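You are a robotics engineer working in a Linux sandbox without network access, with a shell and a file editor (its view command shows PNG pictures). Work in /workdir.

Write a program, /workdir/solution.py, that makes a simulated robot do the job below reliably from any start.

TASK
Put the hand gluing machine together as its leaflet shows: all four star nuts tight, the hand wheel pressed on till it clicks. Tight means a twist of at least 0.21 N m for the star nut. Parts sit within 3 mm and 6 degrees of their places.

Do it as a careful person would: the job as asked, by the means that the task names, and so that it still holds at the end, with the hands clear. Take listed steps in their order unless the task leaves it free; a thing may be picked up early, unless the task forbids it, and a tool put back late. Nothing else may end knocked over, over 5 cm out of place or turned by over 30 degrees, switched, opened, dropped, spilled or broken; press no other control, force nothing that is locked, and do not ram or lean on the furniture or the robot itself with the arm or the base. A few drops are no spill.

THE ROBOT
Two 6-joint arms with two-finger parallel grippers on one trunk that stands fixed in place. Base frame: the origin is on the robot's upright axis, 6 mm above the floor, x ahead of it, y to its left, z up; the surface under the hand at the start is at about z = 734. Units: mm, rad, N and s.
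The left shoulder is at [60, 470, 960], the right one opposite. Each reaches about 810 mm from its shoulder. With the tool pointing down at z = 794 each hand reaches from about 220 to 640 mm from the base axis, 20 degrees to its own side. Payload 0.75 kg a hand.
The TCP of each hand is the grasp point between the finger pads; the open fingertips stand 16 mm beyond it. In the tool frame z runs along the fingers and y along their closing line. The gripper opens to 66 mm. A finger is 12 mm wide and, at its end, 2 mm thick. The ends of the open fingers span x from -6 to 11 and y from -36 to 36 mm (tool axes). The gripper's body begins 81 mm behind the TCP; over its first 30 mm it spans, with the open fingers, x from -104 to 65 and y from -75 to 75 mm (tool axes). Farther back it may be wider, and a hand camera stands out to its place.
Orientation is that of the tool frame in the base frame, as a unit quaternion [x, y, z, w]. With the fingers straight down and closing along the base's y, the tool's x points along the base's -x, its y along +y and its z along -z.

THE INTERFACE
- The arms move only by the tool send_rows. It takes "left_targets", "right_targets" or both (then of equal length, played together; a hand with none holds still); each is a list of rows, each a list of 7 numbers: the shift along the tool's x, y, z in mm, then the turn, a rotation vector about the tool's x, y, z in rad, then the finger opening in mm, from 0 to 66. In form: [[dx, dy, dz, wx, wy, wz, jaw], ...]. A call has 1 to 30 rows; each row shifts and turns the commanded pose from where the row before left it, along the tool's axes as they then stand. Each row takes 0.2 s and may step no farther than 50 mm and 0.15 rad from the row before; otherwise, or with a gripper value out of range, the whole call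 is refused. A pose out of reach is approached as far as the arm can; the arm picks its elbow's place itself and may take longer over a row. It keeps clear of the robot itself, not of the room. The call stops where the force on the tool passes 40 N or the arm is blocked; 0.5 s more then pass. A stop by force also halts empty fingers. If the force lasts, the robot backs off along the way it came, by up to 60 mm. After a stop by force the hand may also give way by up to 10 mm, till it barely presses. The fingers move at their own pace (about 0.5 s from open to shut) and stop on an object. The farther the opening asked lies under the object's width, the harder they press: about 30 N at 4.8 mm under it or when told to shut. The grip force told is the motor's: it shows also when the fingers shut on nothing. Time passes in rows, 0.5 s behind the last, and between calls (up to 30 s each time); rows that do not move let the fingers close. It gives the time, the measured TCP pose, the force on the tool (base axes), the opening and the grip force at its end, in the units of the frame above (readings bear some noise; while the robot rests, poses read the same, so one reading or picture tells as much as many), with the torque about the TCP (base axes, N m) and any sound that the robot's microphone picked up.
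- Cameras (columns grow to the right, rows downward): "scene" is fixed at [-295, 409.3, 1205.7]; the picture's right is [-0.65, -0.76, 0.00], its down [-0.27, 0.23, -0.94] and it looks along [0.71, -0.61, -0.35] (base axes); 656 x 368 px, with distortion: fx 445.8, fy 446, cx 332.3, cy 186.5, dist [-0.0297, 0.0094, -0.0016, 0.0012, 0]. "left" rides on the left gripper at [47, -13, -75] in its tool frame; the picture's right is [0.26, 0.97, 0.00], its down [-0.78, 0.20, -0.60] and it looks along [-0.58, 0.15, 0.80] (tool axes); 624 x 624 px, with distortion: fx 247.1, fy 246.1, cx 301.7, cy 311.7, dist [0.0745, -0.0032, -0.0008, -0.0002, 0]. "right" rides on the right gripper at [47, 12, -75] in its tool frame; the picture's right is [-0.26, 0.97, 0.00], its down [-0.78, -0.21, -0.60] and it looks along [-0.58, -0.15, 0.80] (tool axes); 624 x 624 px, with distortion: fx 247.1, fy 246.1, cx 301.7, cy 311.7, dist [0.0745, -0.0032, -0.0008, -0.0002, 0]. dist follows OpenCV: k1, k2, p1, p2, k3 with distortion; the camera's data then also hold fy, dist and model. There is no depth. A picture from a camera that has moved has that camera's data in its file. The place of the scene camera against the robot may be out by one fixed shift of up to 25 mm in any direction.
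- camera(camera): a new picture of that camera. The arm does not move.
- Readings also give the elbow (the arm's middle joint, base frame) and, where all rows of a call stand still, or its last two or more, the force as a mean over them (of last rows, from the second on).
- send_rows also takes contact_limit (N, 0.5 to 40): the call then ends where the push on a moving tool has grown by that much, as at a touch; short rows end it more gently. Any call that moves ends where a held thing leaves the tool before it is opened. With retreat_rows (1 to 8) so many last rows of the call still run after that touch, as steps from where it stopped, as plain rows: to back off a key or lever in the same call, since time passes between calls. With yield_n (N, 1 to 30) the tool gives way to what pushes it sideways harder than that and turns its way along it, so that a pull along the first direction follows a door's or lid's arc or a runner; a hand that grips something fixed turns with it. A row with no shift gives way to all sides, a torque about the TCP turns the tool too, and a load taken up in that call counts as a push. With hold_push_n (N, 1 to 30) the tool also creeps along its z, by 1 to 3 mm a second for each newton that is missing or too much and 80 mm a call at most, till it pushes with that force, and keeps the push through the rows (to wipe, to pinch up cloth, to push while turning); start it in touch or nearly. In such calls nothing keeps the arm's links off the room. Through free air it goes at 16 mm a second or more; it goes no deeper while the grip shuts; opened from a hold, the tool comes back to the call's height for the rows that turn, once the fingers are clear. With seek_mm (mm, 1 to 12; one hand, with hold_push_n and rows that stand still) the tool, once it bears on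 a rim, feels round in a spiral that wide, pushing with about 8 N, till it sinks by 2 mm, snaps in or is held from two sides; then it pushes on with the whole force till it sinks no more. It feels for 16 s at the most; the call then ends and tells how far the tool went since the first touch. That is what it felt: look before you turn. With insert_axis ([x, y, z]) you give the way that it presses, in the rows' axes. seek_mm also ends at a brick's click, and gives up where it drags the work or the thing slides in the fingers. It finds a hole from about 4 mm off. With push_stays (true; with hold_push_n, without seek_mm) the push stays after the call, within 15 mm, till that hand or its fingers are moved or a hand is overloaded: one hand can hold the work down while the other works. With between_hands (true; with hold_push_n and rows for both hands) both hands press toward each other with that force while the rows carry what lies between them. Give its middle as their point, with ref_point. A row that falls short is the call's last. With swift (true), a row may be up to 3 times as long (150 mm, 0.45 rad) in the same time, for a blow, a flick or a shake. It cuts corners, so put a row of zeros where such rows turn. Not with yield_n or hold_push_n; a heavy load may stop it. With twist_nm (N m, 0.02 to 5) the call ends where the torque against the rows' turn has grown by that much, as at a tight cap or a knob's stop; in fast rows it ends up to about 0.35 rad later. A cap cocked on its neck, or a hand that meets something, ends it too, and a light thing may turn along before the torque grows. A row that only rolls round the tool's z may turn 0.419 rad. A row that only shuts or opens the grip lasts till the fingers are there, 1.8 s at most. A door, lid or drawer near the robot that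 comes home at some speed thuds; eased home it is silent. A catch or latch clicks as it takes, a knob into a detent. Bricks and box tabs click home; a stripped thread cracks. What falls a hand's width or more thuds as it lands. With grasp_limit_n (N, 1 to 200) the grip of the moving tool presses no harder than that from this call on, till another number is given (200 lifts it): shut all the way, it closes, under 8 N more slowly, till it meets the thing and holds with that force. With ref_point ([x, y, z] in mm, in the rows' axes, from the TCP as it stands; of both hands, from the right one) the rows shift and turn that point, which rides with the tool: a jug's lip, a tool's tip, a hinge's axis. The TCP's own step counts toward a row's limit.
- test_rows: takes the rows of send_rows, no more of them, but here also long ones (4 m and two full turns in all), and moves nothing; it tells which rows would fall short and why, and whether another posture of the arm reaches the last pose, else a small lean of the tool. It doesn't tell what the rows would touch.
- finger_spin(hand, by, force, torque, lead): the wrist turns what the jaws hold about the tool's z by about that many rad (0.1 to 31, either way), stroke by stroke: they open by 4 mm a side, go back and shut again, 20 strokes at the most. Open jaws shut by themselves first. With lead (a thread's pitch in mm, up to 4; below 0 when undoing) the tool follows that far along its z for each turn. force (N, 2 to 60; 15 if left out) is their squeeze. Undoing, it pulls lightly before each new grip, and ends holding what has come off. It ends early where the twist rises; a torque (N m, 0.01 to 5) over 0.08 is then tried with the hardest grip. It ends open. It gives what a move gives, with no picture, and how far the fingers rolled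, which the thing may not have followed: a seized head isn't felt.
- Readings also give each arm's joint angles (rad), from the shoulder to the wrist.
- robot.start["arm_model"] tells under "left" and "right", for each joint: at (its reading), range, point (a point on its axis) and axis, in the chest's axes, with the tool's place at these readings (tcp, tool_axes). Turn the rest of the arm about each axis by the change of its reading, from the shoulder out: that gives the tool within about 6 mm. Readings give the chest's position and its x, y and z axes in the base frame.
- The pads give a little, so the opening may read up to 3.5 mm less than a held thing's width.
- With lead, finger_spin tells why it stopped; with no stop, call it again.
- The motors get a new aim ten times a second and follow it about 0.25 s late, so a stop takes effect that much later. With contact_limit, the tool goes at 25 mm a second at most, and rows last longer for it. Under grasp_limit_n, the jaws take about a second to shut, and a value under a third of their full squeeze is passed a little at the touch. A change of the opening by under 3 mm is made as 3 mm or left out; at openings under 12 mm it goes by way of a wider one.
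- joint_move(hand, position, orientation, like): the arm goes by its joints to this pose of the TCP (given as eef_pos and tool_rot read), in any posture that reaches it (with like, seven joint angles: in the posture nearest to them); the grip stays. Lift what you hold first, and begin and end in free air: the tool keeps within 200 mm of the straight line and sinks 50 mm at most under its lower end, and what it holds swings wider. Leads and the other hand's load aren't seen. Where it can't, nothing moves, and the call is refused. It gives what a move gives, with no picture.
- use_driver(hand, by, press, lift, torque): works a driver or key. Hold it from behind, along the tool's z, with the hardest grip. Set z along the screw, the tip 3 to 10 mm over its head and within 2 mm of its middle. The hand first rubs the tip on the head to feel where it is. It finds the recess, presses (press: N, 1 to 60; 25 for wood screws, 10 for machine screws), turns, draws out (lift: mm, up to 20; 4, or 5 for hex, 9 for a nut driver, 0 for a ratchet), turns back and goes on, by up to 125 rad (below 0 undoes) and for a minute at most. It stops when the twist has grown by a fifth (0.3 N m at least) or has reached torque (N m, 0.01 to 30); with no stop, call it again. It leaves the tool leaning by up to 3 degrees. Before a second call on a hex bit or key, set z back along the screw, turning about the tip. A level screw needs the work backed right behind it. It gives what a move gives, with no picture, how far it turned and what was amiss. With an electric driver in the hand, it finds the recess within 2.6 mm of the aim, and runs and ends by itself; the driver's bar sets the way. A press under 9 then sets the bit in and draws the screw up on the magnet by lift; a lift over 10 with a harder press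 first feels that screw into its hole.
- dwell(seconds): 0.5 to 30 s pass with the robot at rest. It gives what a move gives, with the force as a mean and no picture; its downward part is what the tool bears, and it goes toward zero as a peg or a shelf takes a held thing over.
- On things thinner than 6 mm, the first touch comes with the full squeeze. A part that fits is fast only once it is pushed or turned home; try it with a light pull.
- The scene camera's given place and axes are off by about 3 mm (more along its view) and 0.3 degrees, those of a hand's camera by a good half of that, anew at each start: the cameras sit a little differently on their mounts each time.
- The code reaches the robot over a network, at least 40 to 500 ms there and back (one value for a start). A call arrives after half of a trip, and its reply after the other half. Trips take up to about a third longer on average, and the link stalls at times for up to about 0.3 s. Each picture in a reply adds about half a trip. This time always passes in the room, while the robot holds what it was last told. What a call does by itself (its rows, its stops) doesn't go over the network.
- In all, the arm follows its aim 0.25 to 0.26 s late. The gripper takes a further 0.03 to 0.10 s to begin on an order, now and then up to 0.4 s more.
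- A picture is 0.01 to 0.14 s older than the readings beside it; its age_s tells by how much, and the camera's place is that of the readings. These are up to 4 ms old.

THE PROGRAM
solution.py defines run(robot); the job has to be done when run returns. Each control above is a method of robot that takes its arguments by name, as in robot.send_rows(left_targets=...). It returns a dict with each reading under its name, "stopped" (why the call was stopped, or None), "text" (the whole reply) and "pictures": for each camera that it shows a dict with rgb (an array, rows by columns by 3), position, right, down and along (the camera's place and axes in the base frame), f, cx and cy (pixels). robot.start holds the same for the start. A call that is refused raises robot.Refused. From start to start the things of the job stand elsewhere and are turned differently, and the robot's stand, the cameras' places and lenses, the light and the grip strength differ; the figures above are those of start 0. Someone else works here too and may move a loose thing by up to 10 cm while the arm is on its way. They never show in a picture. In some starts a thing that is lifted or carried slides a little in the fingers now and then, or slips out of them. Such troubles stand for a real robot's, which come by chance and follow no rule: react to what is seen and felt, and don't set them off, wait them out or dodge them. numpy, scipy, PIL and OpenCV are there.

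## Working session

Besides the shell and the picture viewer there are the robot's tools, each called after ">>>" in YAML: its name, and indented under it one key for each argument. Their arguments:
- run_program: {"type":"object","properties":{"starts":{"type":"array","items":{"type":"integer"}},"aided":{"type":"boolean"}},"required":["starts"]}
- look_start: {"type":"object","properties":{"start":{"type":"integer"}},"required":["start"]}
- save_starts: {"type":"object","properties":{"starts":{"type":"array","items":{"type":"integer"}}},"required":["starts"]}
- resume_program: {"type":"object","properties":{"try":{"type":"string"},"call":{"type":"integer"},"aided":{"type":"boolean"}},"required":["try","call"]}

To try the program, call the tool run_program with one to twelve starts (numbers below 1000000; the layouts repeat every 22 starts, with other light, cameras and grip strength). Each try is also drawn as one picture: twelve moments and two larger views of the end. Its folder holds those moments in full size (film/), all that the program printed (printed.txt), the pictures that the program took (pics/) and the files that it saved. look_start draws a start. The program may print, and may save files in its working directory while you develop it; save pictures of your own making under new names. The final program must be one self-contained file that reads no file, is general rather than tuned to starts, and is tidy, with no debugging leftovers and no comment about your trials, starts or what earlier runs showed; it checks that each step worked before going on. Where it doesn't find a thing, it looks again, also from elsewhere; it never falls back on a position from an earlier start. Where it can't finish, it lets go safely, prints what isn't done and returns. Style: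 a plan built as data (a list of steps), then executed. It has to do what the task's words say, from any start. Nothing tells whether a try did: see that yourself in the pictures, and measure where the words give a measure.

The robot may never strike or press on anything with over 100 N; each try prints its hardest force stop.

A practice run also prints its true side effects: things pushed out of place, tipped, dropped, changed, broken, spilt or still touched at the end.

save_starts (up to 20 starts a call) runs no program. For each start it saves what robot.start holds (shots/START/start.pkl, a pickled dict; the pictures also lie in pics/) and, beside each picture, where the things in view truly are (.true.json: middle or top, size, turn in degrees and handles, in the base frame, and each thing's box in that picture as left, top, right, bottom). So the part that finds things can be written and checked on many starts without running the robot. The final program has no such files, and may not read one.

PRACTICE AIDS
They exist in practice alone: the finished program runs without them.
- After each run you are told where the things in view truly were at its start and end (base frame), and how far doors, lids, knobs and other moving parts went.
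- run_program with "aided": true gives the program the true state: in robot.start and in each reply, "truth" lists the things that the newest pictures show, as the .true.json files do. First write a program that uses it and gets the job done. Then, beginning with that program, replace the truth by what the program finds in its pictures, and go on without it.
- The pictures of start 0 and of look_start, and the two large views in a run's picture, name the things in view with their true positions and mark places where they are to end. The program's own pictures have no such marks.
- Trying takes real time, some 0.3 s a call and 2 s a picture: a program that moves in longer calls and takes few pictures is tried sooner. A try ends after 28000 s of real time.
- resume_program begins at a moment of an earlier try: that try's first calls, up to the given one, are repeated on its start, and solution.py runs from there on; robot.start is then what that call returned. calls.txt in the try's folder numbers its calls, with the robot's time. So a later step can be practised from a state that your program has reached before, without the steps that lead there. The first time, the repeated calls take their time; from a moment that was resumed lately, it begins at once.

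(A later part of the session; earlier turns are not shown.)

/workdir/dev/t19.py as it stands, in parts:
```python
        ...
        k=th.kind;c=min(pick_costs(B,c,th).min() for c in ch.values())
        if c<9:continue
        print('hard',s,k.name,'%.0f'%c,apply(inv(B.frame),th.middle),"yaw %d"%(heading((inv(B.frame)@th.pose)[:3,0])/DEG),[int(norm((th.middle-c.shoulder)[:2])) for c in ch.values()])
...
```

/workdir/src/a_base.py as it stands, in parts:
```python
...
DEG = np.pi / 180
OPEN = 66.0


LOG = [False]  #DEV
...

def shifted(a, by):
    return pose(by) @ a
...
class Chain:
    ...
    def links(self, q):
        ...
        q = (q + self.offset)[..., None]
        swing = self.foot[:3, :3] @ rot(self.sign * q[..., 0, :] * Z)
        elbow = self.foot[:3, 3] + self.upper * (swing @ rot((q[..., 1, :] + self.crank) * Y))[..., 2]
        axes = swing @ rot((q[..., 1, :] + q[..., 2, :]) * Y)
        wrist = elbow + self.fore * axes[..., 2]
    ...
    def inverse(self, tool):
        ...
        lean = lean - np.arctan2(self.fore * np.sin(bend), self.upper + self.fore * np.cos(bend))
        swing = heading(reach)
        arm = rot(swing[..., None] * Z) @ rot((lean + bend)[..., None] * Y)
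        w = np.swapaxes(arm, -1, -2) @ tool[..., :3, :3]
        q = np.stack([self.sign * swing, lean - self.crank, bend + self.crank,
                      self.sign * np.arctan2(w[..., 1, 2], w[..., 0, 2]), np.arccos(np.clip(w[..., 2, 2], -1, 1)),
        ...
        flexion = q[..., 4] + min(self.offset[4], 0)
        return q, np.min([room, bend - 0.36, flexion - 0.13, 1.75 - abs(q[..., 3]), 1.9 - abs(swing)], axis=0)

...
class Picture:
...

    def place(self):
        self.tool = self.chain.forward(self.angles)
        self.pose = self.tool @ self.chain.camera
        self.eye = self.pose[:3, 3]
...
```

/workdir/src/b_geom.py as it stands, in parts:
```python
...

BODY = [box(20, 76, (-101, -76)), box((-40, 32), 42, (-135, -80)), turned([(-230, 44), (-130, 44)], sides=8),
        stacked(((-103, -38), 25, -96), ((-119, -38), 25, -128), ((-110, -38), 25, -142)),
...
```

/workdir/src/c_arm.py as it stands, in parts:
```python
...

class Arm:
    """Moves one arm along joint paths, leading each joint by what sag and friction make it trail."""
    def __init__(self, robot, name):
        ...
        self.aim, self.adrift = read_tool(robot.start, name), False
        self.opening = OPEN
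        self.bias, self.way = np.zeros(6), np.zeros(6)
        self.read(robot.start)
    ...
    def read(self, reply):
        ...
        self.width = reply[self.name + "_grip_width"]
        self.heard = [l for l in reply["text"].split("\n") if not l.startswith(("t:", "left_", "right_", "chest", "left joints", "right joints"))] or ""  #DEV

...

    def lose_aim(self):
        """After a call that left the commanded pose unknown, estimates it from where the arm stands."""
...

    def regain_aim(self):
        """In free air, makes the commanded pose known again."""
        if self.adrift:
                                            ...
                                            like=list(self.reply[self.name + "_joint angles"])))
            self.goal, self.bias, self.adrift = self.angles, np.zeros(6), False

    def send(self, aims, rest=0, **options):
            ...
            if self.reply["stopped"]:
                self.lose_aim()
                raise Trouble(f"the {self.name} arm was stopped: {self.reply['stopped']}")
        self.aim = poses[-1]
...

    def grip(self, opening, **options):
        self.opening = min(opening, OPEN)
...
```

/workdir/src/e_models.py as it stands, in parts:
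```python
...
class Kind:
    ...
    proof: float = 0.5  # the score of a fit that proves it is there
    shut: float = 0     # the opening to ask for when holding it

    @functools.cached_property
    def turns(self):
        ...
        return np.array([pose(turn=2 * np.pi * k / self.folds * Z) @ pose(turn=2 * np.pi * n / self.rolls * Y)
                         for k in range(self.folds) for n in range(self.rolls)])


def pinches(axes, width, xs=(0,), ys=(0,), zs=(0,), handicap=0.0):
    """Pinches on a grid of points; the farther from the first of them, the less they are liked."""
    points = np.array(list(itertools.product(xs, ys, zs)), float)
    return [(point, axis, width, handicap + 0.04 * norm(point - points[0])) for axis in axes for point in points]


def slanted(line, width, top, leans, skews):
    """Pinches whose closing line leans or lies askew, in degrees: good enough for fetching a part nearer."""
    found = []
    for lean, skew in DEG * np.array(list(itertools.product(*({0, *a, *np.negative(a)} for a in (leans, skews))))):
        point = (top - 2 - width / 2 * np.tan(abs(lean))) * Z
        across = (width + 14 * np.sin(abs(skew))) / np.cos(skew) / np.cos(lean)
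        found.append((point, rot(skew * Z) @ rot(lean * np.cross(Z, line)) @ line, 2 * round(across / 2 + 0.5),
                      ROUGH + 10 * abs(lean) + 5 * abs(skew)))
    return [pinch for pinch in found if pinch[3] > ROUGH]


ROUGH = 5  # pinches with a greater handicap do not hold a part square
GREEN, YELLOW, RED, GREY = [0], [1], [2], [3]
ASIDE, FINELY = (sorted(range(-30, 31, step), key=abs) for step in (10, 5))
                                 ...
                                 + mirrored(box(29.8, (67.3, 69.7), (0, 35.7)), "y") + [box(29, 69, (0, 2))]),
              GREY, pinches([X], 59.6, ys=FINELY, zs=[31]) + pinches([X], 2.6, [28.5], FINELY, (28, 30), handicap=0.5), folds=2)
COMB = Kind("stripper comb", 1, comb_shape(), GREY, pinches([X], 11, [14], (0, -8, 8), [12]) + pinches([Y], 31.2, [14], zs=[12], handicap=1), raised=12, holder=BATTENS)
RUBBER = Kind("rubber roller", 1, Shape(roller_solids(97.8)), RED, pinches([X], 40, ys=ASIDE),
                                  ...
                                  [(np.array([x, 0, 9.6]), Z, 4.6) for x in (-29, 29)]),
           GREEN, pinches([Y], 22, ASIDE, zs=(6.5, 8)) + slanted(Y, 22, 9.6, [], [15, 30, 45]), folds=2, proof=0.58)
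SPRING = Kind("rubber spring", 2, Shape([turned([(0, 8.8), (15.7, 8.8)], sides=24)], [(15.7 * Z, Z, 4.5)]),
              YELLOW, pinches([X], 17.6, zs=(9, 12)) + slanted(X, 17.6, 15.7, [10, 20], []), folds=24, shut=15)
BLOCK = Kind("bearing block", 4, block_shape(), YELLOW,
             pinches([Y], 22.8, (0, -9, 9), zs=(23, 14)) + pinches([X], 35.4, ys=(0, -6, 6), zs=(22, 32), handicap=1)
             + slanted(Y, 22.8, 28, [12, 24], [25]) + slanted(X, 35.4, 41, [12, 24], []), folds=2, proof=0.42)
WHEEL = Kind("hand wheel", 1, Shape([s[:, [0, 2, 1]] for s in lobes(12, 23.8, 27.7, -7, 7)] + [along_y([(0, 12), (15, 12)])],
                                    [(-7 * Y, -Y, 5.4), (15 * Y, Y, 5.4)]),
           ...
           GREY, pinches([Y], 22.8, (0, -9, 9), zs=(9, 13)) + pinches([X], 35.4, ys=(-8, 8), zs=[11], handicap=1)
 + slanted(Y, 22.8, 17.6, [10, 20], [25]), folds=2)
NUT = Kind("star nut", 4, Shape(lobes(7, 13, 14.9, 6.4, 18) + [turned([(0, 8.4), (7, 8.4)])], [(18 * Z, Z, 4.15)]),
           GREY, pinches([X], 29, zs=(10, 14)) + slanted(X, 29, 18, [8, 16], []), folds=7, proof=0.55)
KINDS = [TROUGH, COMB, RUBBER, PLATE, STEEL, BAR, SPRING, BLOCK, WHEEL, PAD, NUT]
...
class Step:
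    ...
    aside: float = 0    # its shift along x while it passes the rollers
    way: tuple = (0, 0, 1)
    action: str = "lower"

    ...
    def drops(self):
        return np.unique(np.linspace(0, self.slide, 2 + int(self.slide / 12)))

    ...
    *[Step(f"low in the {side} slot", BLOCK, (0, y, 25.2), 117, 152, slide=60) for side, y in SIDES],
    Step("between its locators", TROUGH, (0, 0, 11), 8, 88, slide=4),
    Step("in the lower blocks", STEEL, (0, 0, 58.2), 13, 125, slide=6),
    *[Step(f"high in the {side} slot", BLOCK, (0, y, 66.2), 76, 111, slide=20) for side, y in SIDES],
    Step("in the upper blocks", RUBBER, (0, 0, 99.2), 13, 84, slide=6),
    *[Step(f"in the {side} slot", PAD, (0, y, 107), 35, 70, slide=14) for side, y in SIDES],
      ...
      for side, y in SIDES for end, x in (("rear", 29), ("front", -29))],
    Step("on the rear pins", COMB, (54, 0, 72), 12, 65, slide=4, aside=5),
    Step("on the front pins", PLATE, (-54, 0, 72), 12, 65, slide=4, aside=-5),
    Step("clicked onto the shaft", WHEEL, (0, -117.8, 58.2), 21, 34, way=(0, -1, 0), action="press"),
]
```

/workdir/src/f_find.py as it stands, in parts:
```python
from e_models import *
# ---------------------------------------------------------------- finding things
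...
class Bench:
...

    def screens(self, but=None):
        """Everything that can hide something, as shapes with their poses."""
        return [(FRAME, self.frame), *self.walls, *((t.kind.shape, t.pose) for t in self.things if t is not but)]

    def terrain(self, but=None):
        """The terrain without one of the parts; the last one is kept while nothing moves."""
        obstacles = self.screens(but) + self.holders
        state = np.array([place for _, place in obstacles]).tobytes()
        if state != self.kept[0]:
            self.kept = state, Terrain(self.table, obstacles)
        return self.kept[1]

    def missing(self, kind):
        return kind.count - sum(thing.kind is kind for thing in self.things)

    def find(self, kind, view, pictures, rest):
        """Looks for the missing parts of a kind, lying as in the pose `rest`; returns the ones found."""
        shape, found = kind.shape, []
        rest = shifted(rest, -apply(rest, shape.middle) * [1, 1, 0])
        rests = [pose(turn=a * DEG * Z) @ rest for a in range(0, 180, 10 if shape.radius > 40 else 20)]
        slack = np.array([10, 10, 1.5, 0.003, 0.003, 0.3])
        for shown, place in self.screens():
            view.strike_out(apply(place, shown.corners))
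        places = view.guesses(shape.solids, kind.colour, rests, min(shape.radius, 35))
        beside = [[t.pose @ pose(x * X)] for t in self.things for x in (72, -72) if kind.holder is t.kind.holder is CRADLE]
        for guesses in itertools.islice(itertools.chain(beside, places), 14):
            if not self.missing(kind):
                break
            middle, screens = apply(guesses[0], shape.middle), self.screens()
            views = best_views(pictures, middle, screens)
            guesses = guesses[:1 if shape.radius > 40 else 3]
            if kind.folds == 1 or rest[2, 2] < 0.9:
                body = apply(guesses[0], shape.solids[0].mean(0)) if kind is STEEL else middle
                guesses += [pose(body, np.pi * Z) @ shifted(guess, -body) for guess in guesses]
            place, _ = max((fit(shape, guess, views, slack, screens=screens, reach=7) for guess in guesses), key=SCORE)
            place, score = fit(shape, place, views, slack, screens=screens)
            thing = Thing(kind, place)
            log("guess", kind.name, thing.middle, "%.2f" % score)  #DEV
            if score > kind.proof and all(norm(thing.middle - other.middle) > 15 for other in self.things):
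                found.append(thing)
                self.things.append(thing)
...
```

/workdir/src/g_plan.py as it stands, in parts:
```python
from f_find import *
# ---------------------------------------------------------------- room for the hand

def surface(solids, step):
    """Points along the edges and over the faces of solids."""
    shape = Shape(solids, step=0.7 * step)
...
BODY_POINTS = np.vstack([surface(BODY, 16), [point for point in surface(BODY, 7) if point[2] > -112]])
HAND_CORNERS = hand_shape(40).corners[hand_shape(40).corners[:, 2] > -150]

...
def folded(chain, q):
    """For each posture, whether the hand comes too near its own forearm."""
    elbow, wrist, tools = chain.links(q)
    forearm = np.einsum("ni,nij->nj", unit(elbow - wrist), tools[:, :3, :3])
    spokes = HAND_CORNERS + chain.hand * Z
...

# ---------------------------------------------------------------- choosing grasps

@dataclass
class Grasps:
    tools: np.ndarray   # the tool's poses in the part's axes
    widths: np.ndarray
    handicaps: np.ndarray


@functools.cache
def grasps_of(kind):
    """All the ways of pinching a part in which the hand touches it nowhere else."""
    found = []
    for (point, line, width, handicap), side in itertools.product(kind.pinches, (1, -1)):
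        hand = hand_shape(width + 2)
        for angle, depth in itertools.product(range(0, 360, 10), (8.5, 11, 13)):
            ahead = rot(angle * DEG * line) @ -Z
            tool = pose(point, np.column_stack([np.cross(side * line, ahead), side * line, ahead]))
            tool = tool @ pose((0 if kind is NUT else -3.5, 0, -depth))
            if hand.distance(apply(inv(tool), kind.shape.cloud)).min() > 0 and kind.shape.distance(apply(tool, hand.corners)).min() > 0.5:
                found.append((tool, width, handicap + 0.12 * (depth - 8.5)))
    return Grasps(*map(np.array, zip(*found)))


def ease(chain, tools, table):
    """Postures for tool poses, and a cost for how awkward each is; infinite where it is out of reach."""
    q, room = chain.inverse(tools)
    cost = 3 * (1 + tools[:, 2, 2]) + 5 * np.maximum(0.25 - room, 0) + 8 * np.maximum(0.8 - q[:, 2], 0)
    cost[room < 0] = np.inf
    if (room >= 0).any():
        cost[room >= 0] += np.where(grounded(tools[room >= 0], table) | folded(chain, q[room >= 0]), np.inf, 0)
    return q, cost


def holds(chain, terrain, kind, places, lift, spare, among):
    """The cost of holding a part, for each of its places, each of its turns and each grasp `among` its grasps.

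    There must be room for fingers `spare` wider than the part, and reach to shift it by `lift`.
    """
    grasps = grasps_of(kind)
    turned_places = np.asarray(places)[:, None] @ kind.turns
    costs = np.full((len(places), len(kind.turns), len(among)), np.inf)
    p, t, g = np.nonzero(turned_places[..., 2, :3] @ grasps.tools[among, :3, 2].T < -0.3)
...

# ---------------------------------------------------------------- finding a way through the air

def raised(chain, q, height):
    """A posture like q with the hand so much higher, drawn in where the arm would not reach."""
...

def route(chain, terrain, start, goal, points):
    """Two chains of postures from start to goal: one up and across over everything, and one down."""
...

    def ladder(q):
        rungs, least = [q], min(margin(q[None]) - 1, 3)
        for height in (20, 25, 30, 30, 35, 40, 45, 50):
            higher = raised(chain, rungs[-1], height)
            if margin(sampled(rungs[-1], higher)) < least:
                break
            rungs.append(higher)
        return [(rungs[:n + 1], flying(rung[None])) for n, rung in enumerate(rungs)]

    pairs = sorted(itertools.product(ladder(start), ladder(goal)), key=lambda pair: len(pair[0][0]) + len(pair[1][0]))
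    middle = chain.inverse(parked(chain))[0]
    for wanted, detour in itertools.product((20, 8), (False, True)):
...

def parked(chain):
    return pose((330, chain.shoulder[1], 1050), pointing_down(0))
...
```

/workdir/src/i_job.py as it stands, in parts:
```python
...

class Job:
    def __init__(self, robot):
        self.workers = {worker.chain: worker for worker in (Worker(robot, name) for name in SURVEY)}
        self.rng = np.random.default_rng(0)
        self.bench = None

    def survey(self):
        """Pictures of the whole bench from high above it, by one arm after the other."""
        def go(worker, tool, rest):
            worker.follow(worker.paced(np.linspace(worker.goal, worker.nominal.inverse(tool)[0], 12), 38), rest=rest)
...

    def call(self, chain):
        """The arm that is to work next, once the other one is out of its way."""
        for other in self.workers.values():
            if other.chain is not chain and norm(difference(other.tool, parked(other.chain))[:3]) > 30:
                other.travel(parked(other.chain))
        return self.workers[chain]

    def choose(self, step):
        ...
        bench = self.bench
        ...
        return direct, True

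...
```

View /tmp/a.png

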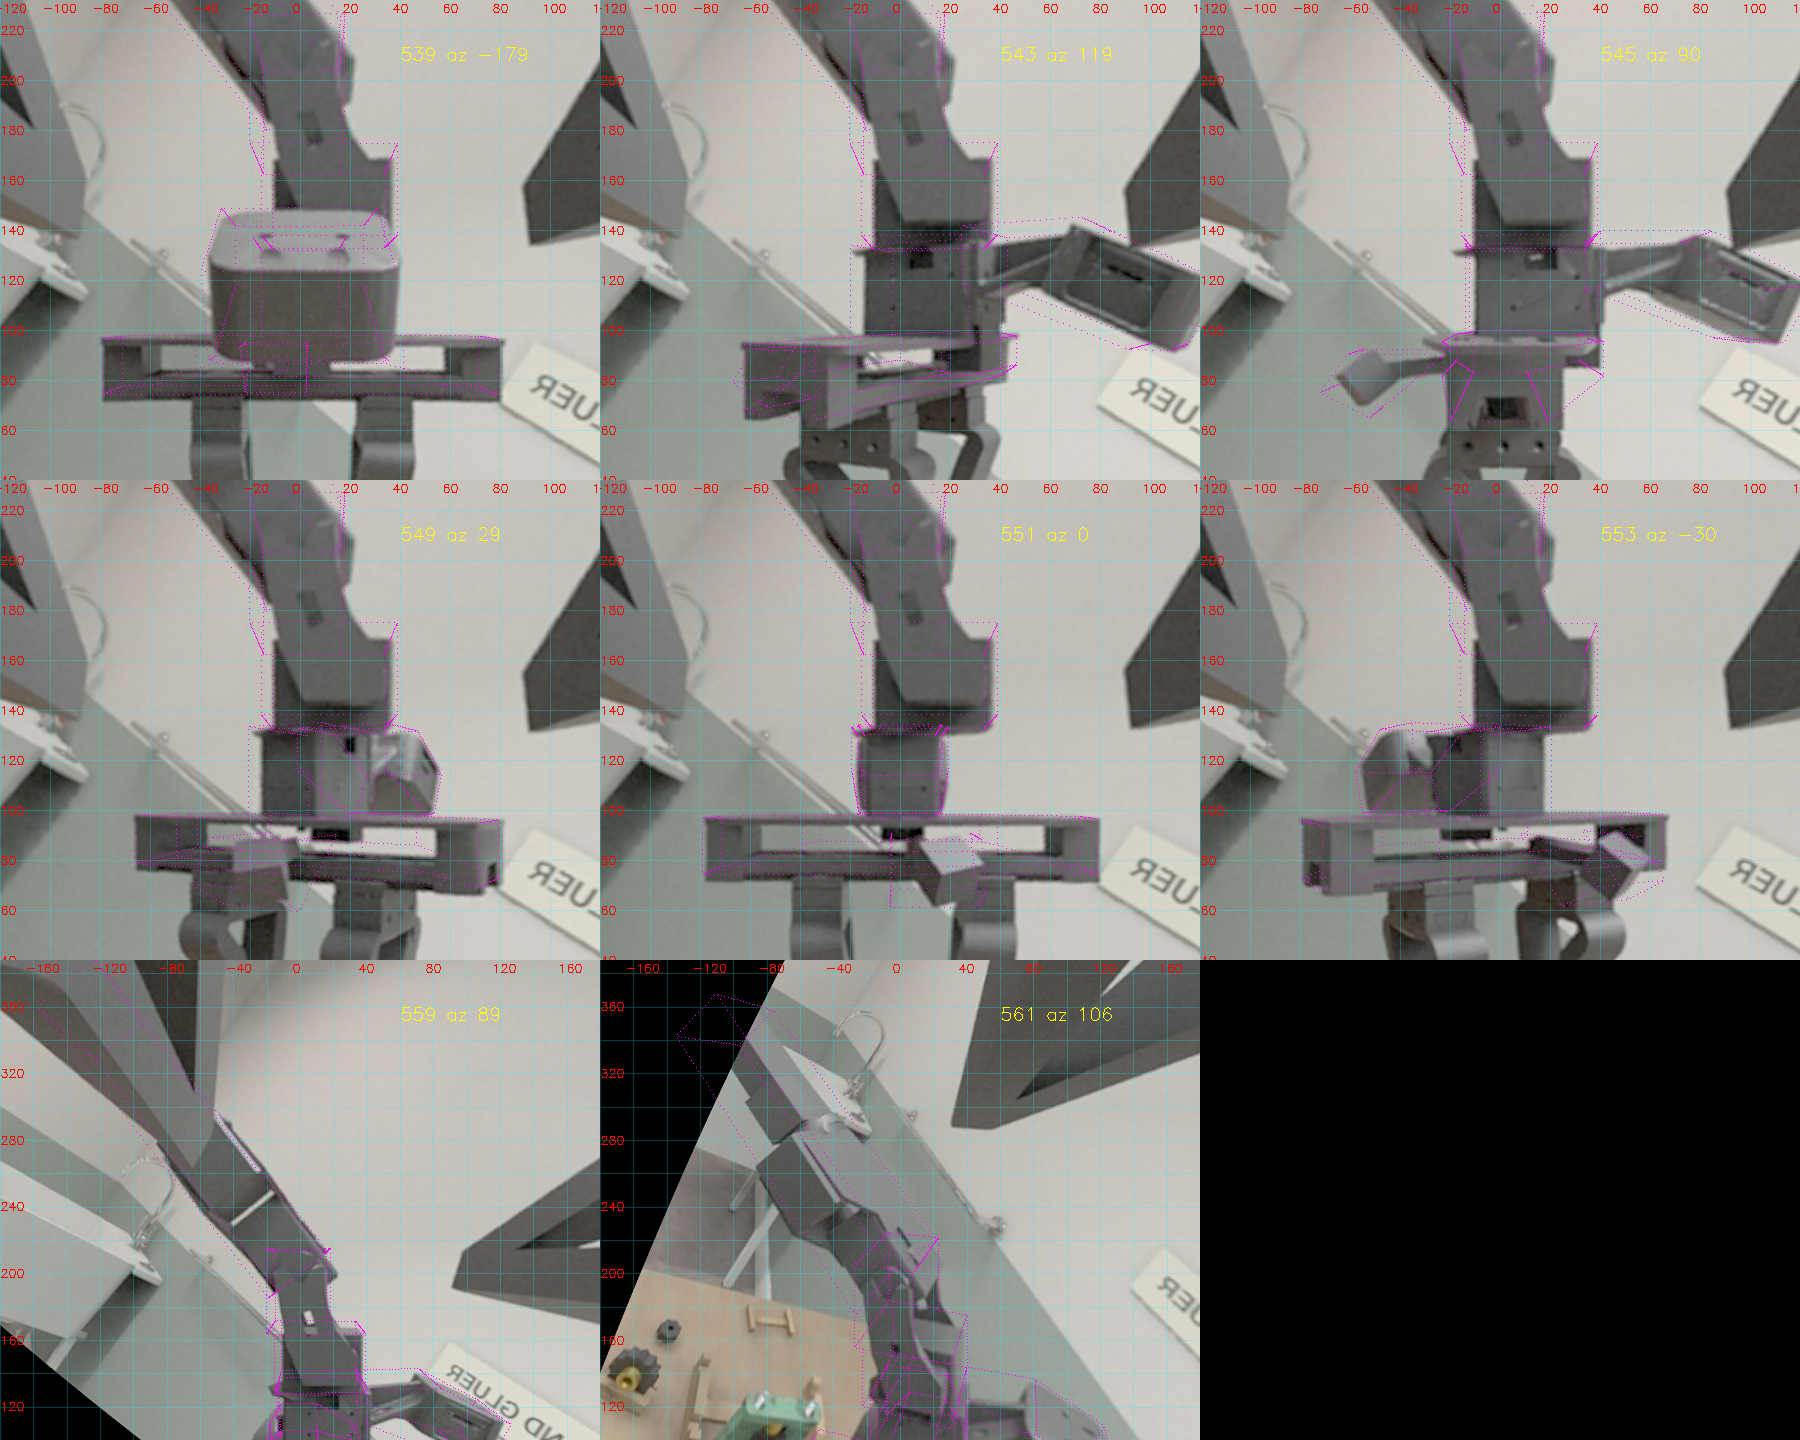

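```bash
cd /workdir/dev; cat > /tmp/e.py <<'E'
from sub import sub
s=open('/workdir/src/b_geom.py').read();a=s.index('BODY = [');b=s.index('@functools.cache')
sub('b_geom',s[a:b],'''BODY = [np.vstack([box(16, 75, (-97, -76)), box((-38, 22), 20, (-97, -84))]), box((-38, 17), 17, (-133, -96)),
        stacked(((-104, -92), 24, -96), ((-116, -37), 24, -117), ((-78, -37), 24, -137)),
        stacked(((47,), 26, -69), ((47, 65), 26, -78), ((20, 55), 26, -92))]
WRIST = [box((-36, 12), 26, (-168, -133)), box((-20, 15), 27, (-212, -168))]
FOREARM = [box(20, 30, (-440, -195))]


''')
sub('g_plan','''HAND_CORNERS = hand_shape(40).corners[hand_shape(40).corners[:, 2] > -150]''','''LINK_POINTS = {4: thinned(surface(FOREARM, 24), 14), 5: thinned(surface(WRIST, 14), 9)}
HAND_CORNERS = hand_shape(40).corners''')
s=open('/workdir/src/g_plan.py').read();a=s.index('        elbow, wrist, tools = chain.links(q)\n        forearms');b=s.index('\n\n\n# ------',a)
sub('g_plan',s[a:b],'''        room = self.clearance(shifted(chain.forward(q), -sag * Z), points)
        for joints, link in LINK_POINTS.items():
            free = room > 0
            if free.any():
                places = chain.forward(np.where(np.arange(6) < joints, q[free], -chain.offset))
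                room[free] = np.minimum(room[free], (kept := self.clearance(places, link)) * (kept >= 5))
        return room''')
sub('e_models','Shape([turned([(0, 8.8), (15.7, 8.8)], sides=24)], [(15.7 * Z, Z, 4.5)])','Shape([turned([(0.5, 8.95), (15.3, 8.95)], sides=24)], [(15 * Z, Z, 4.45)])')
E
python /tmp/e.py 2>&1 || PYTHONPATH=. python /tmp/e.py; sed -i 's/if c<9:continue/if c<11 or k in(TROUGH,WHEEL):continue/' t19.py
(OMP_NUM_THREADS=1 python t19.py "(1,4,6)" > /tmp/o1 &  OMP_NUM_THREADS=1 python t19.py "(13,15,21)" > /tmp/o2; wait); cat /tmp/o1 /tmp/o2 | cut -c1-300
```

```text
Traceback (most recent call last):
  File "/tmp/e.py", line 1, in <module>
    from sub import sub
ModuleNotFoundError: No module named 'sub'
hard 1 rubber spring inf [93.3 91.   8.1] yaw -7 [680, 748]
     [ 0.  0. 12.] left ease 515 clear 0 {} tilt []
hard 4 rubber spring inf [ 77.3 134.    8.1] yaw 49 [768, 627]
     [ 0.  0. 12.] right ease 1888 clear 4 {0: [36], 6: [30, 48, 54]} tilt [12]
hard 6 pressure pad inf [109.3   8.7  13.3] yaw 160 [779, 630]
     [ 0.  0. 14.] right ease 2582 clear 29 {6: [12, 24, 78, 84], 12: [18, 24, 30, 36, 72, 78], 18: [-6, 6, 12, 18, 24, 30, 36, 48, 54, 66, 72]} tilt [ 8 16 20]
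     [ 0.  0. 23.] right ease 7003 clear 333 {0: [24, 30], 6: [12, 18, 24, 30, 36, 72, 78, 84], 12: [6, 12, 18, 24, 30, 36, 60, 66, 72, 78]} tilt [12]
hard 13 pressure pad inf [121.6 -16.   13.6] yaw 36 [789, 683]
     [ 0.  0. 14.] right ease 739 clear 2 {12: [-30], 18: [-42]} tilt [24]
     [ 0.  0. 23.] right ease 3600 clear 18 {12: [-36, -30], 18: [-42], 30: [-42]} tilt [24 28]
hard 13 star nut 21 [111.3  84.6   8.6] yaw 88 [705, 724]
     [ 0.  0. 14.] left ease 344 clear 42 {0: [12, 18, 24, 30], 6: [12, 18, 24, 30, 36], 12: [24, 30, 36]} tilt [40 44 48 52]
     [ 0.  0. 14.] right ease 81 clear 0 {} tilt []
hard 15 bearing block 13 [164.6 221.9  20.3] yaw 9 [765, 737]
     [ 0.  0. 28.] right ease 670 clear 288 {0: [12, 18, 36, 42], 6: [6, 12, 18, 24, 30, 36, 42], 12: [6, 12, 18, 24, 30, 36, 54]} tilt [48 52 56 60]
     [ 0.  0. 36.] right ease 1118 clear 619 {0: [6, 12, 18, 24, 36, 42, 48], 6: [6, 12, 18, 24, 30, 36, 42, 48], 12: [0, 6, 12, 18, 24, 30, 36, 42, 48, 54]} tilt [48 52 56 60]
hard 15 pressure pad inf [110.5  64.9  13.7] yaw 87 [840, 607]
     [ 0.  0. 14.] right ease 3662 clear 190 {0: [-72, -66, -60, -54, -48, -42, -36, 18, 48], 6: [-84, -78, -72, -66, -60, -54, -48, -42, -18, -12, 6, 30, 78, 84], 12: [-90, -84, -78, -72, -66, -60, -54, -48, -42, -36, -30, -24, 0, 66, 72, 78, 84]} tilt [ 4  8 12 16 20 24 28]
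     [ 0.  0. 23.] right ease 8405 clear 573 {0: [-72, -66, -60, -54, -48, -42, -36, 12, 18, 48], 6: [-84, -78, -72, -66, -60, -54, -48, -42, -18, -12, 6, 24, 30, 36, 42, 48, 72, 78, 84], 12: [-90, -84, -78, -72, -66, -60, -54, -48, -42, -36, -30, -24, -18, -12, 0, 54, 60, 66, 72, 78, 84]} tilt [ 4 
hard 21 bridge bar inf [192.6 176.6   5.5] yaw 84 [848, 701]
     [0. 0. 9.] right ease 107 clear 78 {0: [-90, -84, -78, -72, -66, -60, -54, -48, -42, -36, -30, 84], 6: [-90, -84, -78, -72, -66, -42, -36, -30, 84]} tilt [32 36 40 44 48 52]
     [35.  0.  9.] right ease 40 clear 23 {0: [-84, -78, -72, -66, -60, -54], 6: [-78, -72, -66]} tilt [40 44 48 52]
     [-35.   0.   9.] right ease 190 clear 121 {0: [-90, -84, -78, -72, -66, -60, -54, -48, -42, -36, -30, -24, 78, 84], 6: [-90, -84, -78, -30, -24, 72, 78, 84]} tilt [28 32 36 40 44 48 52]
```

```bash
cd /workdir/dev; cp -r ../src ../old/src_c4; cat > e.py <<'E'
from sub import sub
def cut(f,a,b,new):
    s=open('/workdir/src/'+f+'.py').read();i=s.index(a);j=s.index(b,i) if b else len(s);open('/workdir/src/'+f+'.py','w').write(s[:i]+new+s[j:])
open('sub.py','a').write('''def cut(f,a,b,new):
    f='/workdir/src/'+f+'.py';s=open(f).read();assert s.count(a)==1,(a,s.count(a));i=s.index(a);j=s.index(b,i+1) if b else len(s);open(f,'w').write(s[:i]+new+s[j:])
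''')
# ---- arm
sub('c_arm','class Arm:','''class Stopped(Trouble):
    """The robot ended a move early."""


class Arm:''')
sub('c_arm','''        self.opening = OPEN
''','''        self.opening, self.sounds = OPEN, ""
''')
sub('c_arm','''        self.heard = [''','''        self.sounds += str(reply.get("heard") or "")
        self.heard = [''')
cut('c_arm','    def lose_aim','    def regain_aim','')
sub('c_arm','self.goal, self.bias, self.adrift = self.angles, np.zeros(6), False','self.goal, self.adrift = self.angles, False')
sub('c_arm','"""In free air, makes the commanded pose known again."""','"""In free air, makes the commanded pose known again after a stop."""')
sub('c_arm','''                self.lose_aim()
                raise Trouble(''','''                self.aim, self.goal, self.adrift = read_tool(self.reply, self.name), self.angles, True
                log("   STOP", self.reply["stopped"], self.reply[self.name + "_force"], self.width, self.tool[:3, 3])  #DEV
                raise Stopped(''')
cut('c_arm','    def grip(',None,'''    def open(self, opening):
        self.opening = min(opening, OPEN)
        self.send([], 2)

    def shut(self, force=FULL_GRIP):
        """Shuts the fingers.  A thing that gives way in them can end the first call."""
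        self.opening = 0
        try:
            self.send([], 2, grasp_limit_n=force)
        except Stopped:
            self.send([], 2)
''')
sub('a_base','OPEN = 66.0\n','OPEN = 66.0\nFULL_GRIP = 200\n')
sub('a_base','''    def place(self):
        self.tool = self.chain.forward(self.angles)
''','''    def place(self, correction=np.eye(4)):
        self.tool = correction @ self.chain.forward(self.angles)
''')
sub('a_base','''def shifted(''','''def swing(a, b):
    """The shortest turn that takes unit vector a to b."""
    return rot(unit(np.cross(a + [1e-7, 2e-7, 3e-7], b)) * np.arccos(np.clip(a @ b, -1, 1)))


def shifted(''')
sub('a_base','swing = self.foot[:3, :3] @ rot','waist = self.foot[:3, :3] @ rot');sub('a_base','(swing @ rot','(waist @ rot');sub('a_base','axes = swing @','axes = waist @')
sub('a_base','swing = heading','waist = heading');sub('a_base','rot(swing[','rot(waist[');sub('a_base','self.sign * swing','self.sign * waist');sub('a_base','abs(swing)','abs(waist)')
# ---- models
sub('e_models','''    shut: float = 0     # the opening to ask for when holding it
''','''    grip: float = FULL_GRIP
''')
sub('e_models','''for n in range(self.rolls)])
''','''for n in range(self.rolls)])

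    @functools.cached_property
    def rests(self):
        """The different poses in which it lies firmly on a level top, the most upright one first."""
        faces = ConvexHull(self.shape.corners).equations
        centre = np.average([s.mean(0) for s in self.shape.solids], 0, [ConvexHull(s).volume for s in self.shape.solids])
        heights, found = -(faces[:, :3] @ centre + faces[:, 3]), []
        for face, height in zip(faces, heights):
            rest = pose(-face[3] * Z, swing(-face[:3], Z))
            plumbs = centre + height * (face[:3] + 0.12 * np.vstack([rest[:2, :3], -rest[:2, :3]]))
            firm = (plumbs @ faces[:, :3].T + faces[:, 3]).max() < 0.01
            if firm and all((self.turns[:, :3, :3] @ rest[2, :3] @ other[2, :3]).max() < 0.99 for other in found):
                found.append(rest)
        return sorted(found, key=lambda rest: -self.uprightness(rest))

    def uprightness(self, place):
        return (place @ self.turns)[:, 2, 2].max()
''')
cut('e_models','def slanted(','GREEN, YELLOW','')
sub('e_models',' + slanted(Y, 22, 9.6, [], [15, 30, 45])','')
sub('e_models','pinches([X], 17.6, zs=(9, 12)) + slanted(X, 17.6, 15.7, [10, 20], []), folds=24, shut=15)','pinches([X], 18, zs=(9, 12)), folds=24, grip=9)')
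sub('e_models','''
             + slanted(Y, 22.8, 28, [12, 24], [25]) + slanted(X, 35.4, 41, [12, 24], []), folds=2''',''',
             folds=2''')
sub('e_models','''
 + slanted(Y, 22.8, 17.6, [10, 20], [25]), folds=2)''',''',
           folds=2)''')
sub('e_models',' + slanted(X, 29, 18, [8, 16], [])','')
sub('e_models','''pinches([X], 2.6, [28.5], FINELY, (28, 30), handicap=0.5), folds=2)''','''pinches([X], 2.6, [28.5], FINELY, (28, 30), 0.5)
              + pinches([Y], 2.6, (0, -10, 10), [68.5], [27], 6), folds=2)''')
sub('e_models','''GREY, pinches([X], 11, [14], (0, -8, 8), [12]) + pinches([Y], 31.2, [14], zs=[12], handicap=1), raised=12''','''GREY,
            pinches([X], 11, [14], (0, -8, 8), (12, 14.5)) + pinches([Y], 31.2, [14], zs=(12, 14.5), handicap=1),
            raised=12''')
sub('e_models','12, 65, slide=4, aside=5)','12, 65, slide=7, aside=5)')
sub('e_models','return np.unique(np.linspace(0, self.slide, 2 + int(self.slide / 12)))','return np.unique(np.linspace(0, self.slide, 2 + round(self.slide / 13)))')
sub('e_models','(0, 0, 11), 8, 88, slide=4)','(0, 0, 11.4), 8, 88, slide=4, play=1.4)')
sub('e_models','STEEL, (0, 0, 58.2)','STEEL, (0, 0, 58.7)');sub('e_models','RUBBER, (0, 0, 99.2), 13, 84, slide=6)','RUBBER, (0, 0, 99.7), 13, 84, slide=6, shuts_in=True)');sub('e_models','(0, -117.8, 58.2), 21, 34','(0, -117, 58.7), 22, 35')
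sub('e_models','''    way: tuple = (0, 0, 1)
''','''    play: float = 2.6   # how far off its seat it may end
    shuts_in: bool = False  # from this step on the machine is in the way of parts behind it
    way: tuple = (0, 0, 1)
''')
# ---- finding
cut('f_find','    def screens(',None,'''    def screens(self, but=None):
        """Everything that can hide something, as shapes with their poses."""
        return [(FRAME, self.frame), *self.walls, *((t.kind.shape, t.pose) for t in self.things if t is not but)]

    def terrain(self, but=None):
        """The terrain without one of the parts; the last one is kept while nothing moves."""
        obstacles = self.screens(but) + self.holders
        state = np.array([place for _, place in obstacles]).tobytes()
        if state != self.kept[0]:
            self.kept = state, Terrain(self.table, obstacles)
        return self.kept[1]

    def bare_terrain(self, steps):
        """The terrain with no loose parts, as it is after these steps."""
        parts = [(step.kind.shape, self.frame @ pose(step.seat)) for step in steps]
        return Terrain(self.table, [(FRAME, self.frame), *self.walls, *self.holders, *parts])

    def loose(self, kind=None):
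        return [thing for thing in self.things if kind in (None, thing.kind) and not thing.fitted]

    def on_machine(self, thing):
        local = apply(inv(self.frame), thing.middle)
        return (abs(local) < FRAME.high + [0, 20 * (local[2] > 45), 50]).all()

    def sightings(self, kind, view, pictures, rest):
        """Yields likely poses, with their scores, of parts of a kind that are not yet known and lie as in `rest`."""
        shape = kind.shape
        rest = shifted(rest, -apply(rest, shape.middle) * [1, 1, 0])
        rests = [pose(turn=a * DEG * Z) @ rest for a in range(0, 180, 10 if shape.radius > 40 else 20)]
        for shown, place in self.screens():
            view.strike_out(apply(place, shown.corners))
        beside = [[t.pose @ pose(x * X)] for t in self.loose() for x in (72, -72) if kind.holder is t.kind.holder is CRADLE]
        for guesses in itertools.chain(beside, view.guesses(shape.solids, kind.colour, rests, min(shape.radius, 35))):
            middle, screens = apply(guesses[0], shape.middle), self.screens()
            views = best_views(pictures, middle, screens)
            guesses = guesses[:1 if shape.radius > 40 else 3]
            if kind.folds == 1 or abs(rest[2, 2]) < 0.99:
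                body = apply(guesses[0], shape.solids[0].mean(0)) if kind is STEEL else middle
                guesses += [pose(body, np.pi * Z) @ shifted(guess, -body) for guess in guesses]
            place, _ = max((fit(shape, guess, views, LYING, screens=screens, reach=7) for guess in guesses), key=SCORE)
            place, score = fit(shape, place, views, LYING, screens=screens)
            log("guess", kind.name, apply(place, shape.middle), place[2, :3], "%.2f" % score)  #DEV
            yield place, score * all(norm(apply(place, shape.middle) - other.middle) > 15 for other in self.things)

    def take_stock(self, pictures):
        """Finds the parts as they are supplied, and notes their holders and the ground that they stand on."""
        view = PlanView(pictures, self.woods, *AREA, self.table)
        for kind in KINDS:
            sightings = itertools.islice(self.sightings(kind, view, pictures, pose(kind.raised * Z)), 14)
            for place in itertools.islice((place for place, score in sightings if score > kind.proof), kind.count):
                self.things.append(Thing(kind, place))
                self.ground.append(self.things[-1].middle[:2])
                if kind.holder:
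                    self.holders.append((Shape(kind.holder, step=50), place))

    def find_again(self, thing, pictures, spot):
        """Looks round a spot for a part, however it may lie; returns whether it was found."""
        kind, screens = thing.kind, self.screens()
        view = PlanView(pictures, self.woods, spot - 200, spot + 200, self.table)
        found = [fit(kind.shape, thing.pose, best_views(pictures, thing.middle, screens), LYING, screens=screens, reach=7)]
        for rest in kind.rests + [pose(kind.raised * Z)] * bool(kind.holder):
            found += itertools.islice(self.sightings(kind, view, pictures, rest), 4)
        place, score = max(found, key=SCORE)
        if score > kind.proof:
            thing.pose = place
            self.things.append(thing)
        return score > kind.proof
''')
sub('f_find','SCORE = ','LYING = np.array([10, 10, 1.5, 0.003, 0.003, 0.3])  # the slack in the pose of a thing that lies on the bench\nSCORE = ')
# ---- planning
cut('g_plan','@dataclass\nclass Grasps','def ease(','''@dataclass
class Grasps:
    tools: np.ndarray   # the tool's poses in the part's axes
    widths: np.ndarray
    handicaps: np.ndarray
    rough: bool = False  # the part will shift and turn as the fingers shut

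    def __getitem__(self, chosen):
        return Grasps(self.tools[chosen], self.widths[chosen], self.handicaps[chosen], self.rough)


@functools.cache
def square_grasps(kind):
    """All the ways of pinching a part squarely in which the hand touches it nowhere else."""
    found = []
    for (point, line, width, handicap), side in itertools.product(kind.pinches, (1, -1)):
        hand = hand_shape(width + 2)
        for angle, depth in itertools.product(range(0, 360, 10), (8.5, 11, 13)):
            ahead = rot(angle * DEG * line) @ -Z
            tool = pose(point, np.column_stack([np.cross(side * line, ahead), side * line, ahead]))
            tool = tool @ pose((0 if kind is NUT else -3.5, 0, -depth))
            if hand.distance(apply(inv(tool), kind.shape.cloud)).min() > 0 and kind.shape.distance(apply(tool, hand.corners)).min() > 0.5:
                found.append((tool, width, handicap + 0.12 * (depth - 8.5)))
    return Grasps(*map(np.array, zip(*found)))


def rough_grasps(thing):
    """Pinches of a small part that lean, lie askew or begin off its middle: good enough for fetching it."""
    kind = thing.kind
    cloud = apply(thing.pose, thinned(surface(kind.shape.solids, 3), 3)).astype(np.float32)
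    lines = np.array([(thing.pose @ turn)[:3, :3] @ pinch[1] for turn in kind.turns for pinch in kind.pinches])
    yaw, lean, tilt = DEG * np.array(list(itertools.product(range(0, 360, 12), (0, -11, 11, -22, 22), range(-63, 64, 7)))).T
    axes = rot(np.outer(yaw, Z)) @ rot(np.outer(lean, X)) @ rot(np.outer(tilt, Y)) @ pointing_down(0)
    askew = np.arccos(np.minimum(abs(axes[..., 1] @ lines.T).max(1), 1))
    found = []
    for along, depth in itertools.product((0, -28, 28) if kind is BAR else (0,), (2, 6, 13)):
        point = apply(thing.pose, kind.shape.middle + along * X)
        point[2] = cloud[:, 2].max() - depth
        x, y, z = np.moveaxis((cloud - point.astype(np.float32)) @ axes.astype(np.float32), -1, 0)
        by_fingers, by_pads = (z < 5) & (abs(x) < 9 - z / 3), (abs(z + 4) < 7) & (abs(x) < 5)
        low, high = y.min(1, where=by_fingers, initial=99), y.max(1, where=by_fingers, initial=-99)
        pinched = y.max(1, where=by_pads, initial=-99) - y.min(1, where=by_pads, initial=99)
        for shift in (0, -10, 10, -20, 20):
            tools = np.tile(np.eye(4), (len(axes), 1, 1))
            tools[:, :3, :3] = axes
            tools[:, :3, 3] = point - axes @ [4, 0, 12] + axes[..., 1] * ((low + high) / 2 + shift)[:, None]
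            widths = 3 * np.ceil((high - low + 2 * abs(shift)) / 3)
            good = (pinched > np.maximum(high - low - 7, 5)) & (widths <= OPEN - 6)
            handicaps = 4 + 5 * askew + 6 * abs(lean) + 0.12 * abs(shift) + 0.03 * abs(along) + 4 / depth
            found.append((inv(thing.pose) @ tools[good], widths[good], handicaps[good]))
    return Grasps(*map(np.concatenate, zip(*found)), rough=True)


''')
cut('g_plan','def holds(','# ---------------------------------------------------------------- finding a way','''def holds(chain, terrain, places, grasps, spare=PICK_SPARE, lift=45 * Z):
    """The cost of holding a part, for each of an array of its poses and each of the grasps.

    There must be room for fingers `spare` wider than the part, and reach to shift it by `lift`.
    """
    costs = np.full((*places.shape[:-2], len(grasps.tools)), np.inf)
    steep = places[..., 2, :3] @ grasps.tools[:, :3, 2].T < -0.3
    if steep.any():
        *place, grasp = np.nonzero(steep)
        tools, widths = places[tuple(place)] @ grasps.tools[grasp], grasps.widths[grasp]
        _, first, same = np.unique((tools[:, :3].reshape(-1, 12) @ np.sqrt(np.arange(101, 113)) + widths).round(6), True, True)
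        tools, widths = tools[first], widths[first]
        q, cost = ease(chain, tools, terrain.table)
        lifted, strain = ease(chain, shifted(tools, lift), terrain.table)
        cost = np.where(abs(lifted - q).max(1) < 1.2, 0.7 * cost + 0.3 * strain, np.inf)
        for width in np.unique(widths[np.isfinite(cost)]):
            chosen = np.isfinite(cost) & (widths == width)
            room = terrain.arm_clearance(chain, q[chosen], hand_points(min(width + spare, OPEN)))
            cost[chosen] += np.where(room > 0, 12 / (room + 1e-9) ** 1.5, np.inf)
        costs[steep] = cost[same]
    return costs


# ---------------------------------------------------------------- choosing moves

@dataclass
class Move:
    """How one arm takes a part from where it is to where it lets it go."""

    cost: float
    chain: Chain = None
    thing: Thing = None
    grasp: Grasps = None
    origin: np.ndarray = None
    target: np.ndarray = None
    drop: float = 0     # how far short of the target the hand lets go
    step: Step = None   # the step that it completes; none if it only sets the part down


@dataclass
class Picks:
    """The costs at which one arm can pick a part up, for each of its poses `origins` and each of the grasps."""

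    chain: Chain
    thing: Thing
    grasps: Grasps
    origins: np.ndarray
    costs: np.ndarray

    @property
    def cost(self):
        return self.costs.min()

    def best_move(self, puts, targets, among=slice(None)):
        """The cheapest move and the number of its target, from the costs of putting the part down with some grasps."""
        costs = self.costs[:, among]
        total = costs.min(0) + puts
        target, turn, grasp = np.unravel_index(total.argmin(), total.shape)
        return Move(total.min(), self.chain, self.thing, self.grasps[among][grasp],
                    self.origins[costs[:, grasp].argmin()], targets[target, turn]), target


COST = operator.attrgetter("cost")
NO_MOVE = Move(np.inf)
AWKWARD = 7     # a cost from which on other ways are looked for


def picks_of(chains, terrain, thing):
    """The ways in which the arms can pick a part up: squarely, and also roughly where that is awkward."""
    def costed(grasps, origins):
        return [Picks(chain, thing, grasps, origins, holds(chain, terrain, origins, grasps) + grasps.handicaps) for chain in chains]

    found = costed(square_grasps(thing.kind), thing.pose @ thing.kind.turns)
    if min(map(COST, found)) > AWKWARD and thing.kind.shape.radius < 50:
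        found += costed(rough_grasps(thing), thing.pose[None])
    return found


def seat_costs(chain, terrain, frame, step):
    """The cost of fitting a part, for each of the step's drops, each turn and each square grasp."""
    seats, way = frame @ pose(step.seat) @ step.kind.turns, frame[:3, :3] @ step.way
    costs = np.array([holds(chain, terrain, shifted(seats, drop * way), square_grasps(step.kind), RELEASE_SPARE,
                            (step.start - drop) * way) + 1.5 * drop / max(step.slide, 1) for drop in step.drops])
    if step.action == "screw":
        stroke = np.cumprod([np.roll(costs, n, axis=1) < costs + 4 for n in range(1, 7)], axis=0).sum(0)
        costs += np.array([np.inf, 4, 2.5, 1.5, 1, 0.5, 0])[stroke]
    return costs


def likeness(tools, tool):
    """From 0 to 1: how nearly each of the tool poses is turned like the one."""
    return np.exp(-2 * ((tools - tool)[..., :3, :3] ** 2).sum((-1, -2)))


def spread(costs, tools, count):
    """The numbers of so many cheap grasps that differ from each other."""
    costs, chosen = costs.copy(), []
    while len(chosen) < count and np.isfinite(costs.min()):
        chosen.append(costs.argmin())
        costs += 1.5 * likeness(tools, tools[chosen[-1]])
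        costs[chosen[-1]] = np.inf
    return np.array(chosen, int)


def free_spots(bench, thing, rests, count, rng):
    """Poses on free ground among the parts, at which the part could be set down as in one of `rests`."""
    shape, hull = thing.kind.shape, ConvexHull(bench.ground).equations
    spots = grid(*AREA, 12.0, bench.table).reshape(-1, 3)
    spots = spots[(spots[:, :2] @ hull[:, :2].T + hull[:, 2]).max(1) < 15]
    rests = [shifted(rest, -apply(rest, shape.middle) * [1, 1, 0]) for rest in rests]
    places = np.array([pose(spot, rng.uniform(0, 2 * np.pi) * Z) @ rng.choice(rests) for spot in rng.choice(spots, 12 * count)])
    return places[bench.terrain(thing).clearance(places, thinned(shape.cloud, 10)) >= 13][:count]


def staging(bench, ways, needs, rng, avoid=None):
    """The best move that sets a part down where it can be taken again with a grasp that its seat needs.

    `ways` are the part's picks, and `needs` holds for each arm the cost of each square grasp at the seat.
    """
    thing = ways[0].thing
    kind, grasps, terrain = thing.kind, square_grasps(thing.kind), bench.terrain(thing)
    toppled = kind.uprightness(thing.pose) < 0.8
    places = free_spots(bench, thing, kind.rests if toppled else kind.rests[:1], (1 + 2 * toppled) * 1200 // (2 + len(kind.turns)), rng)
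    if avoid is not None:
        places = places[norm(places[:, :3, 3] - avoid) > 150]
    if not len(places):
        return NO_MOVE
    targets = places[:, None] @ kind.turns
    after = np.array([60 - 20 * kind.uprightness(place) for place in places])
    for chain, need in needs.items():
        need = np.where(grounded(grasps.tools, kind.shape.low[2]), np.inf, need + grasps.handicaps)
        among = spread(need, grasps.tools, 12)
        costs = holds(chain, terrain, targets, grasps[among], PICK_SPARE + 4) + need[among]
        after = np.minimum(after, costs.min((1, 2), initial=np.inf))
    order = np.argsort(after)[:len(places) // (1 if toppled else 2) + 1]
    moves = [NO_MOVE]
    for picks in ways:
        among = spread(picks.costs.min(0), picks.grasps.tools, 16)
        if len(among):
            puts = holds(picks.chain, terrain, targets[order], picks.grasps[among], PICK_SPARE + 4)
            moves.append(picks.best_move(puts + after[order, None, None], targets[order], among)[0])
    return min(moves, key=COST)


''')
sub('g_plan','# ---------------------------------------------------------------- choosing grasps\n','''# ---------------------------------------------------------------- choosing grasps

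PICK_SPARE, RELEASE_SPARE = 11, 8  # how much wider than a part the fingers open, at the least

''')
cut('g_plan','def raised(','def route(','''def raised(chain, q, height, leaning=False):
    """A posture like q with the hand so much higher.

    Where the arm would not reach, the wrist is drawn in, and the fingers with it unless the hand is leaning.
    """
    _, wrist, tool = chain.links(q)
    reach = wrist - chain.foot[:3, 3]
    longest = max(norm(reach), 0.98 * (chain.upper + chain.fore))
    draw = min(np.sqrt(longest ** 2 - (reach[2] + height) ** 2) / norm(reach[:2]) - 1, 0) * reach * [1, 1, 0]
    if leaning:
        tool[:3, :3] = swing(tool[:3, 2], unit(tool[:3, 2] - draw / chain.hand / max(tool[2, 2] ** 2, 0.5))) @ tool[:3, :3]
    tool[:3, 3] = wrist + draw + height * Z + chain.hand * tool[:3, 2]
    high = chain.inverse(tool)[0]
    high[4] = min(high[4], max(q[4], 1.9))
    return np.clip(q + wrap(high - q), chain.range[:, 0] + 0.03, chain.range[:, 1] - 0.03)


''')
cut('g_plan','    def ladder(q):','    pairs = sorted','''    def ladder(q):
        rungs, least = [q], min(margin(q[None]), 1)
        for height in (20, 25, 30, 30, 35, 40, 45, 50):
            options = [raised(chain, rungs[-1], height, leaning) for leaning in (False, True)]
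            higher, room = max(((option, margin(sampled(rungs[-1], option)[1:])) for option in options), key=SCORE)
            if room < least:
                break
            rungs.append(higher)
        return [(rungs[:n + 1], flying(rung[None])) for n, rung in enumerate(rungs)]

''')
E
python e.py; cat > ../src/h_work.py <<'E'
from g_plan import *
# ---------------------------------------------------------------- handling parts

def show(*a):  #DEV
    for f in SHOW: f(*a)  #DEV
SHOW = []  #DEV
def mm(v): return v * [1, 1, 1, 1 / DEG, 1 / DEG, 1 / DEG]  #DEV
PADS = np.array([3.5, 0, 9])    # the middle of the finger pads, in the tool's axes
THREAD, LEAD = 8.6, 0.2         # how far above its seat a nut meets the thread, and how far it sinks per rad
NOTCH = np.pi / NUT.folds       # the turn after which the fingers fit a nut again
TIGHT = 0.45                    # the twist, as read, that leaves a nut surely over 0.21 N m


class Lost(Trouble):
    """A part is not where it was thought to be."""

    def __init__(self, thing, what):
        super().__init__(f"the {thing.kind.name} {what}")
        self.thing = thing


class Worker(Arm):
    """An arm that picks parts up, measures them in its fingers, and puts them in place."""

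    def __init__(self, robot, name):
        super().__init__(robot, name)
        self.bench = None
        self.load = None        # the part in the fingers
        self.held = np.eye(4)   # its pose in the tool's axes
        self.hold_score = 0.0   # how well that pose fitted the last picture

    def travel(self, tool):
        """Takes the hand, with what it holds, over everything to a pose."""
        points = hand_points(max(self.width, self.opening) + 3)
        if self.load:
            points = np.vstack([points, apply(self.held, thinned(self.load.kind.shape.cloud, 8))])
        goal, room = self.chain.inverse(tool)
        if room < -0.2:
            raise Trouble(f"the {self.name} arm does not reach")
        if abs(goal - self.goal).max() > 0.02:
            across, down = route(self.chain, self.bench.terrain(), self.goal, goal, points)
            self.regain_aim()
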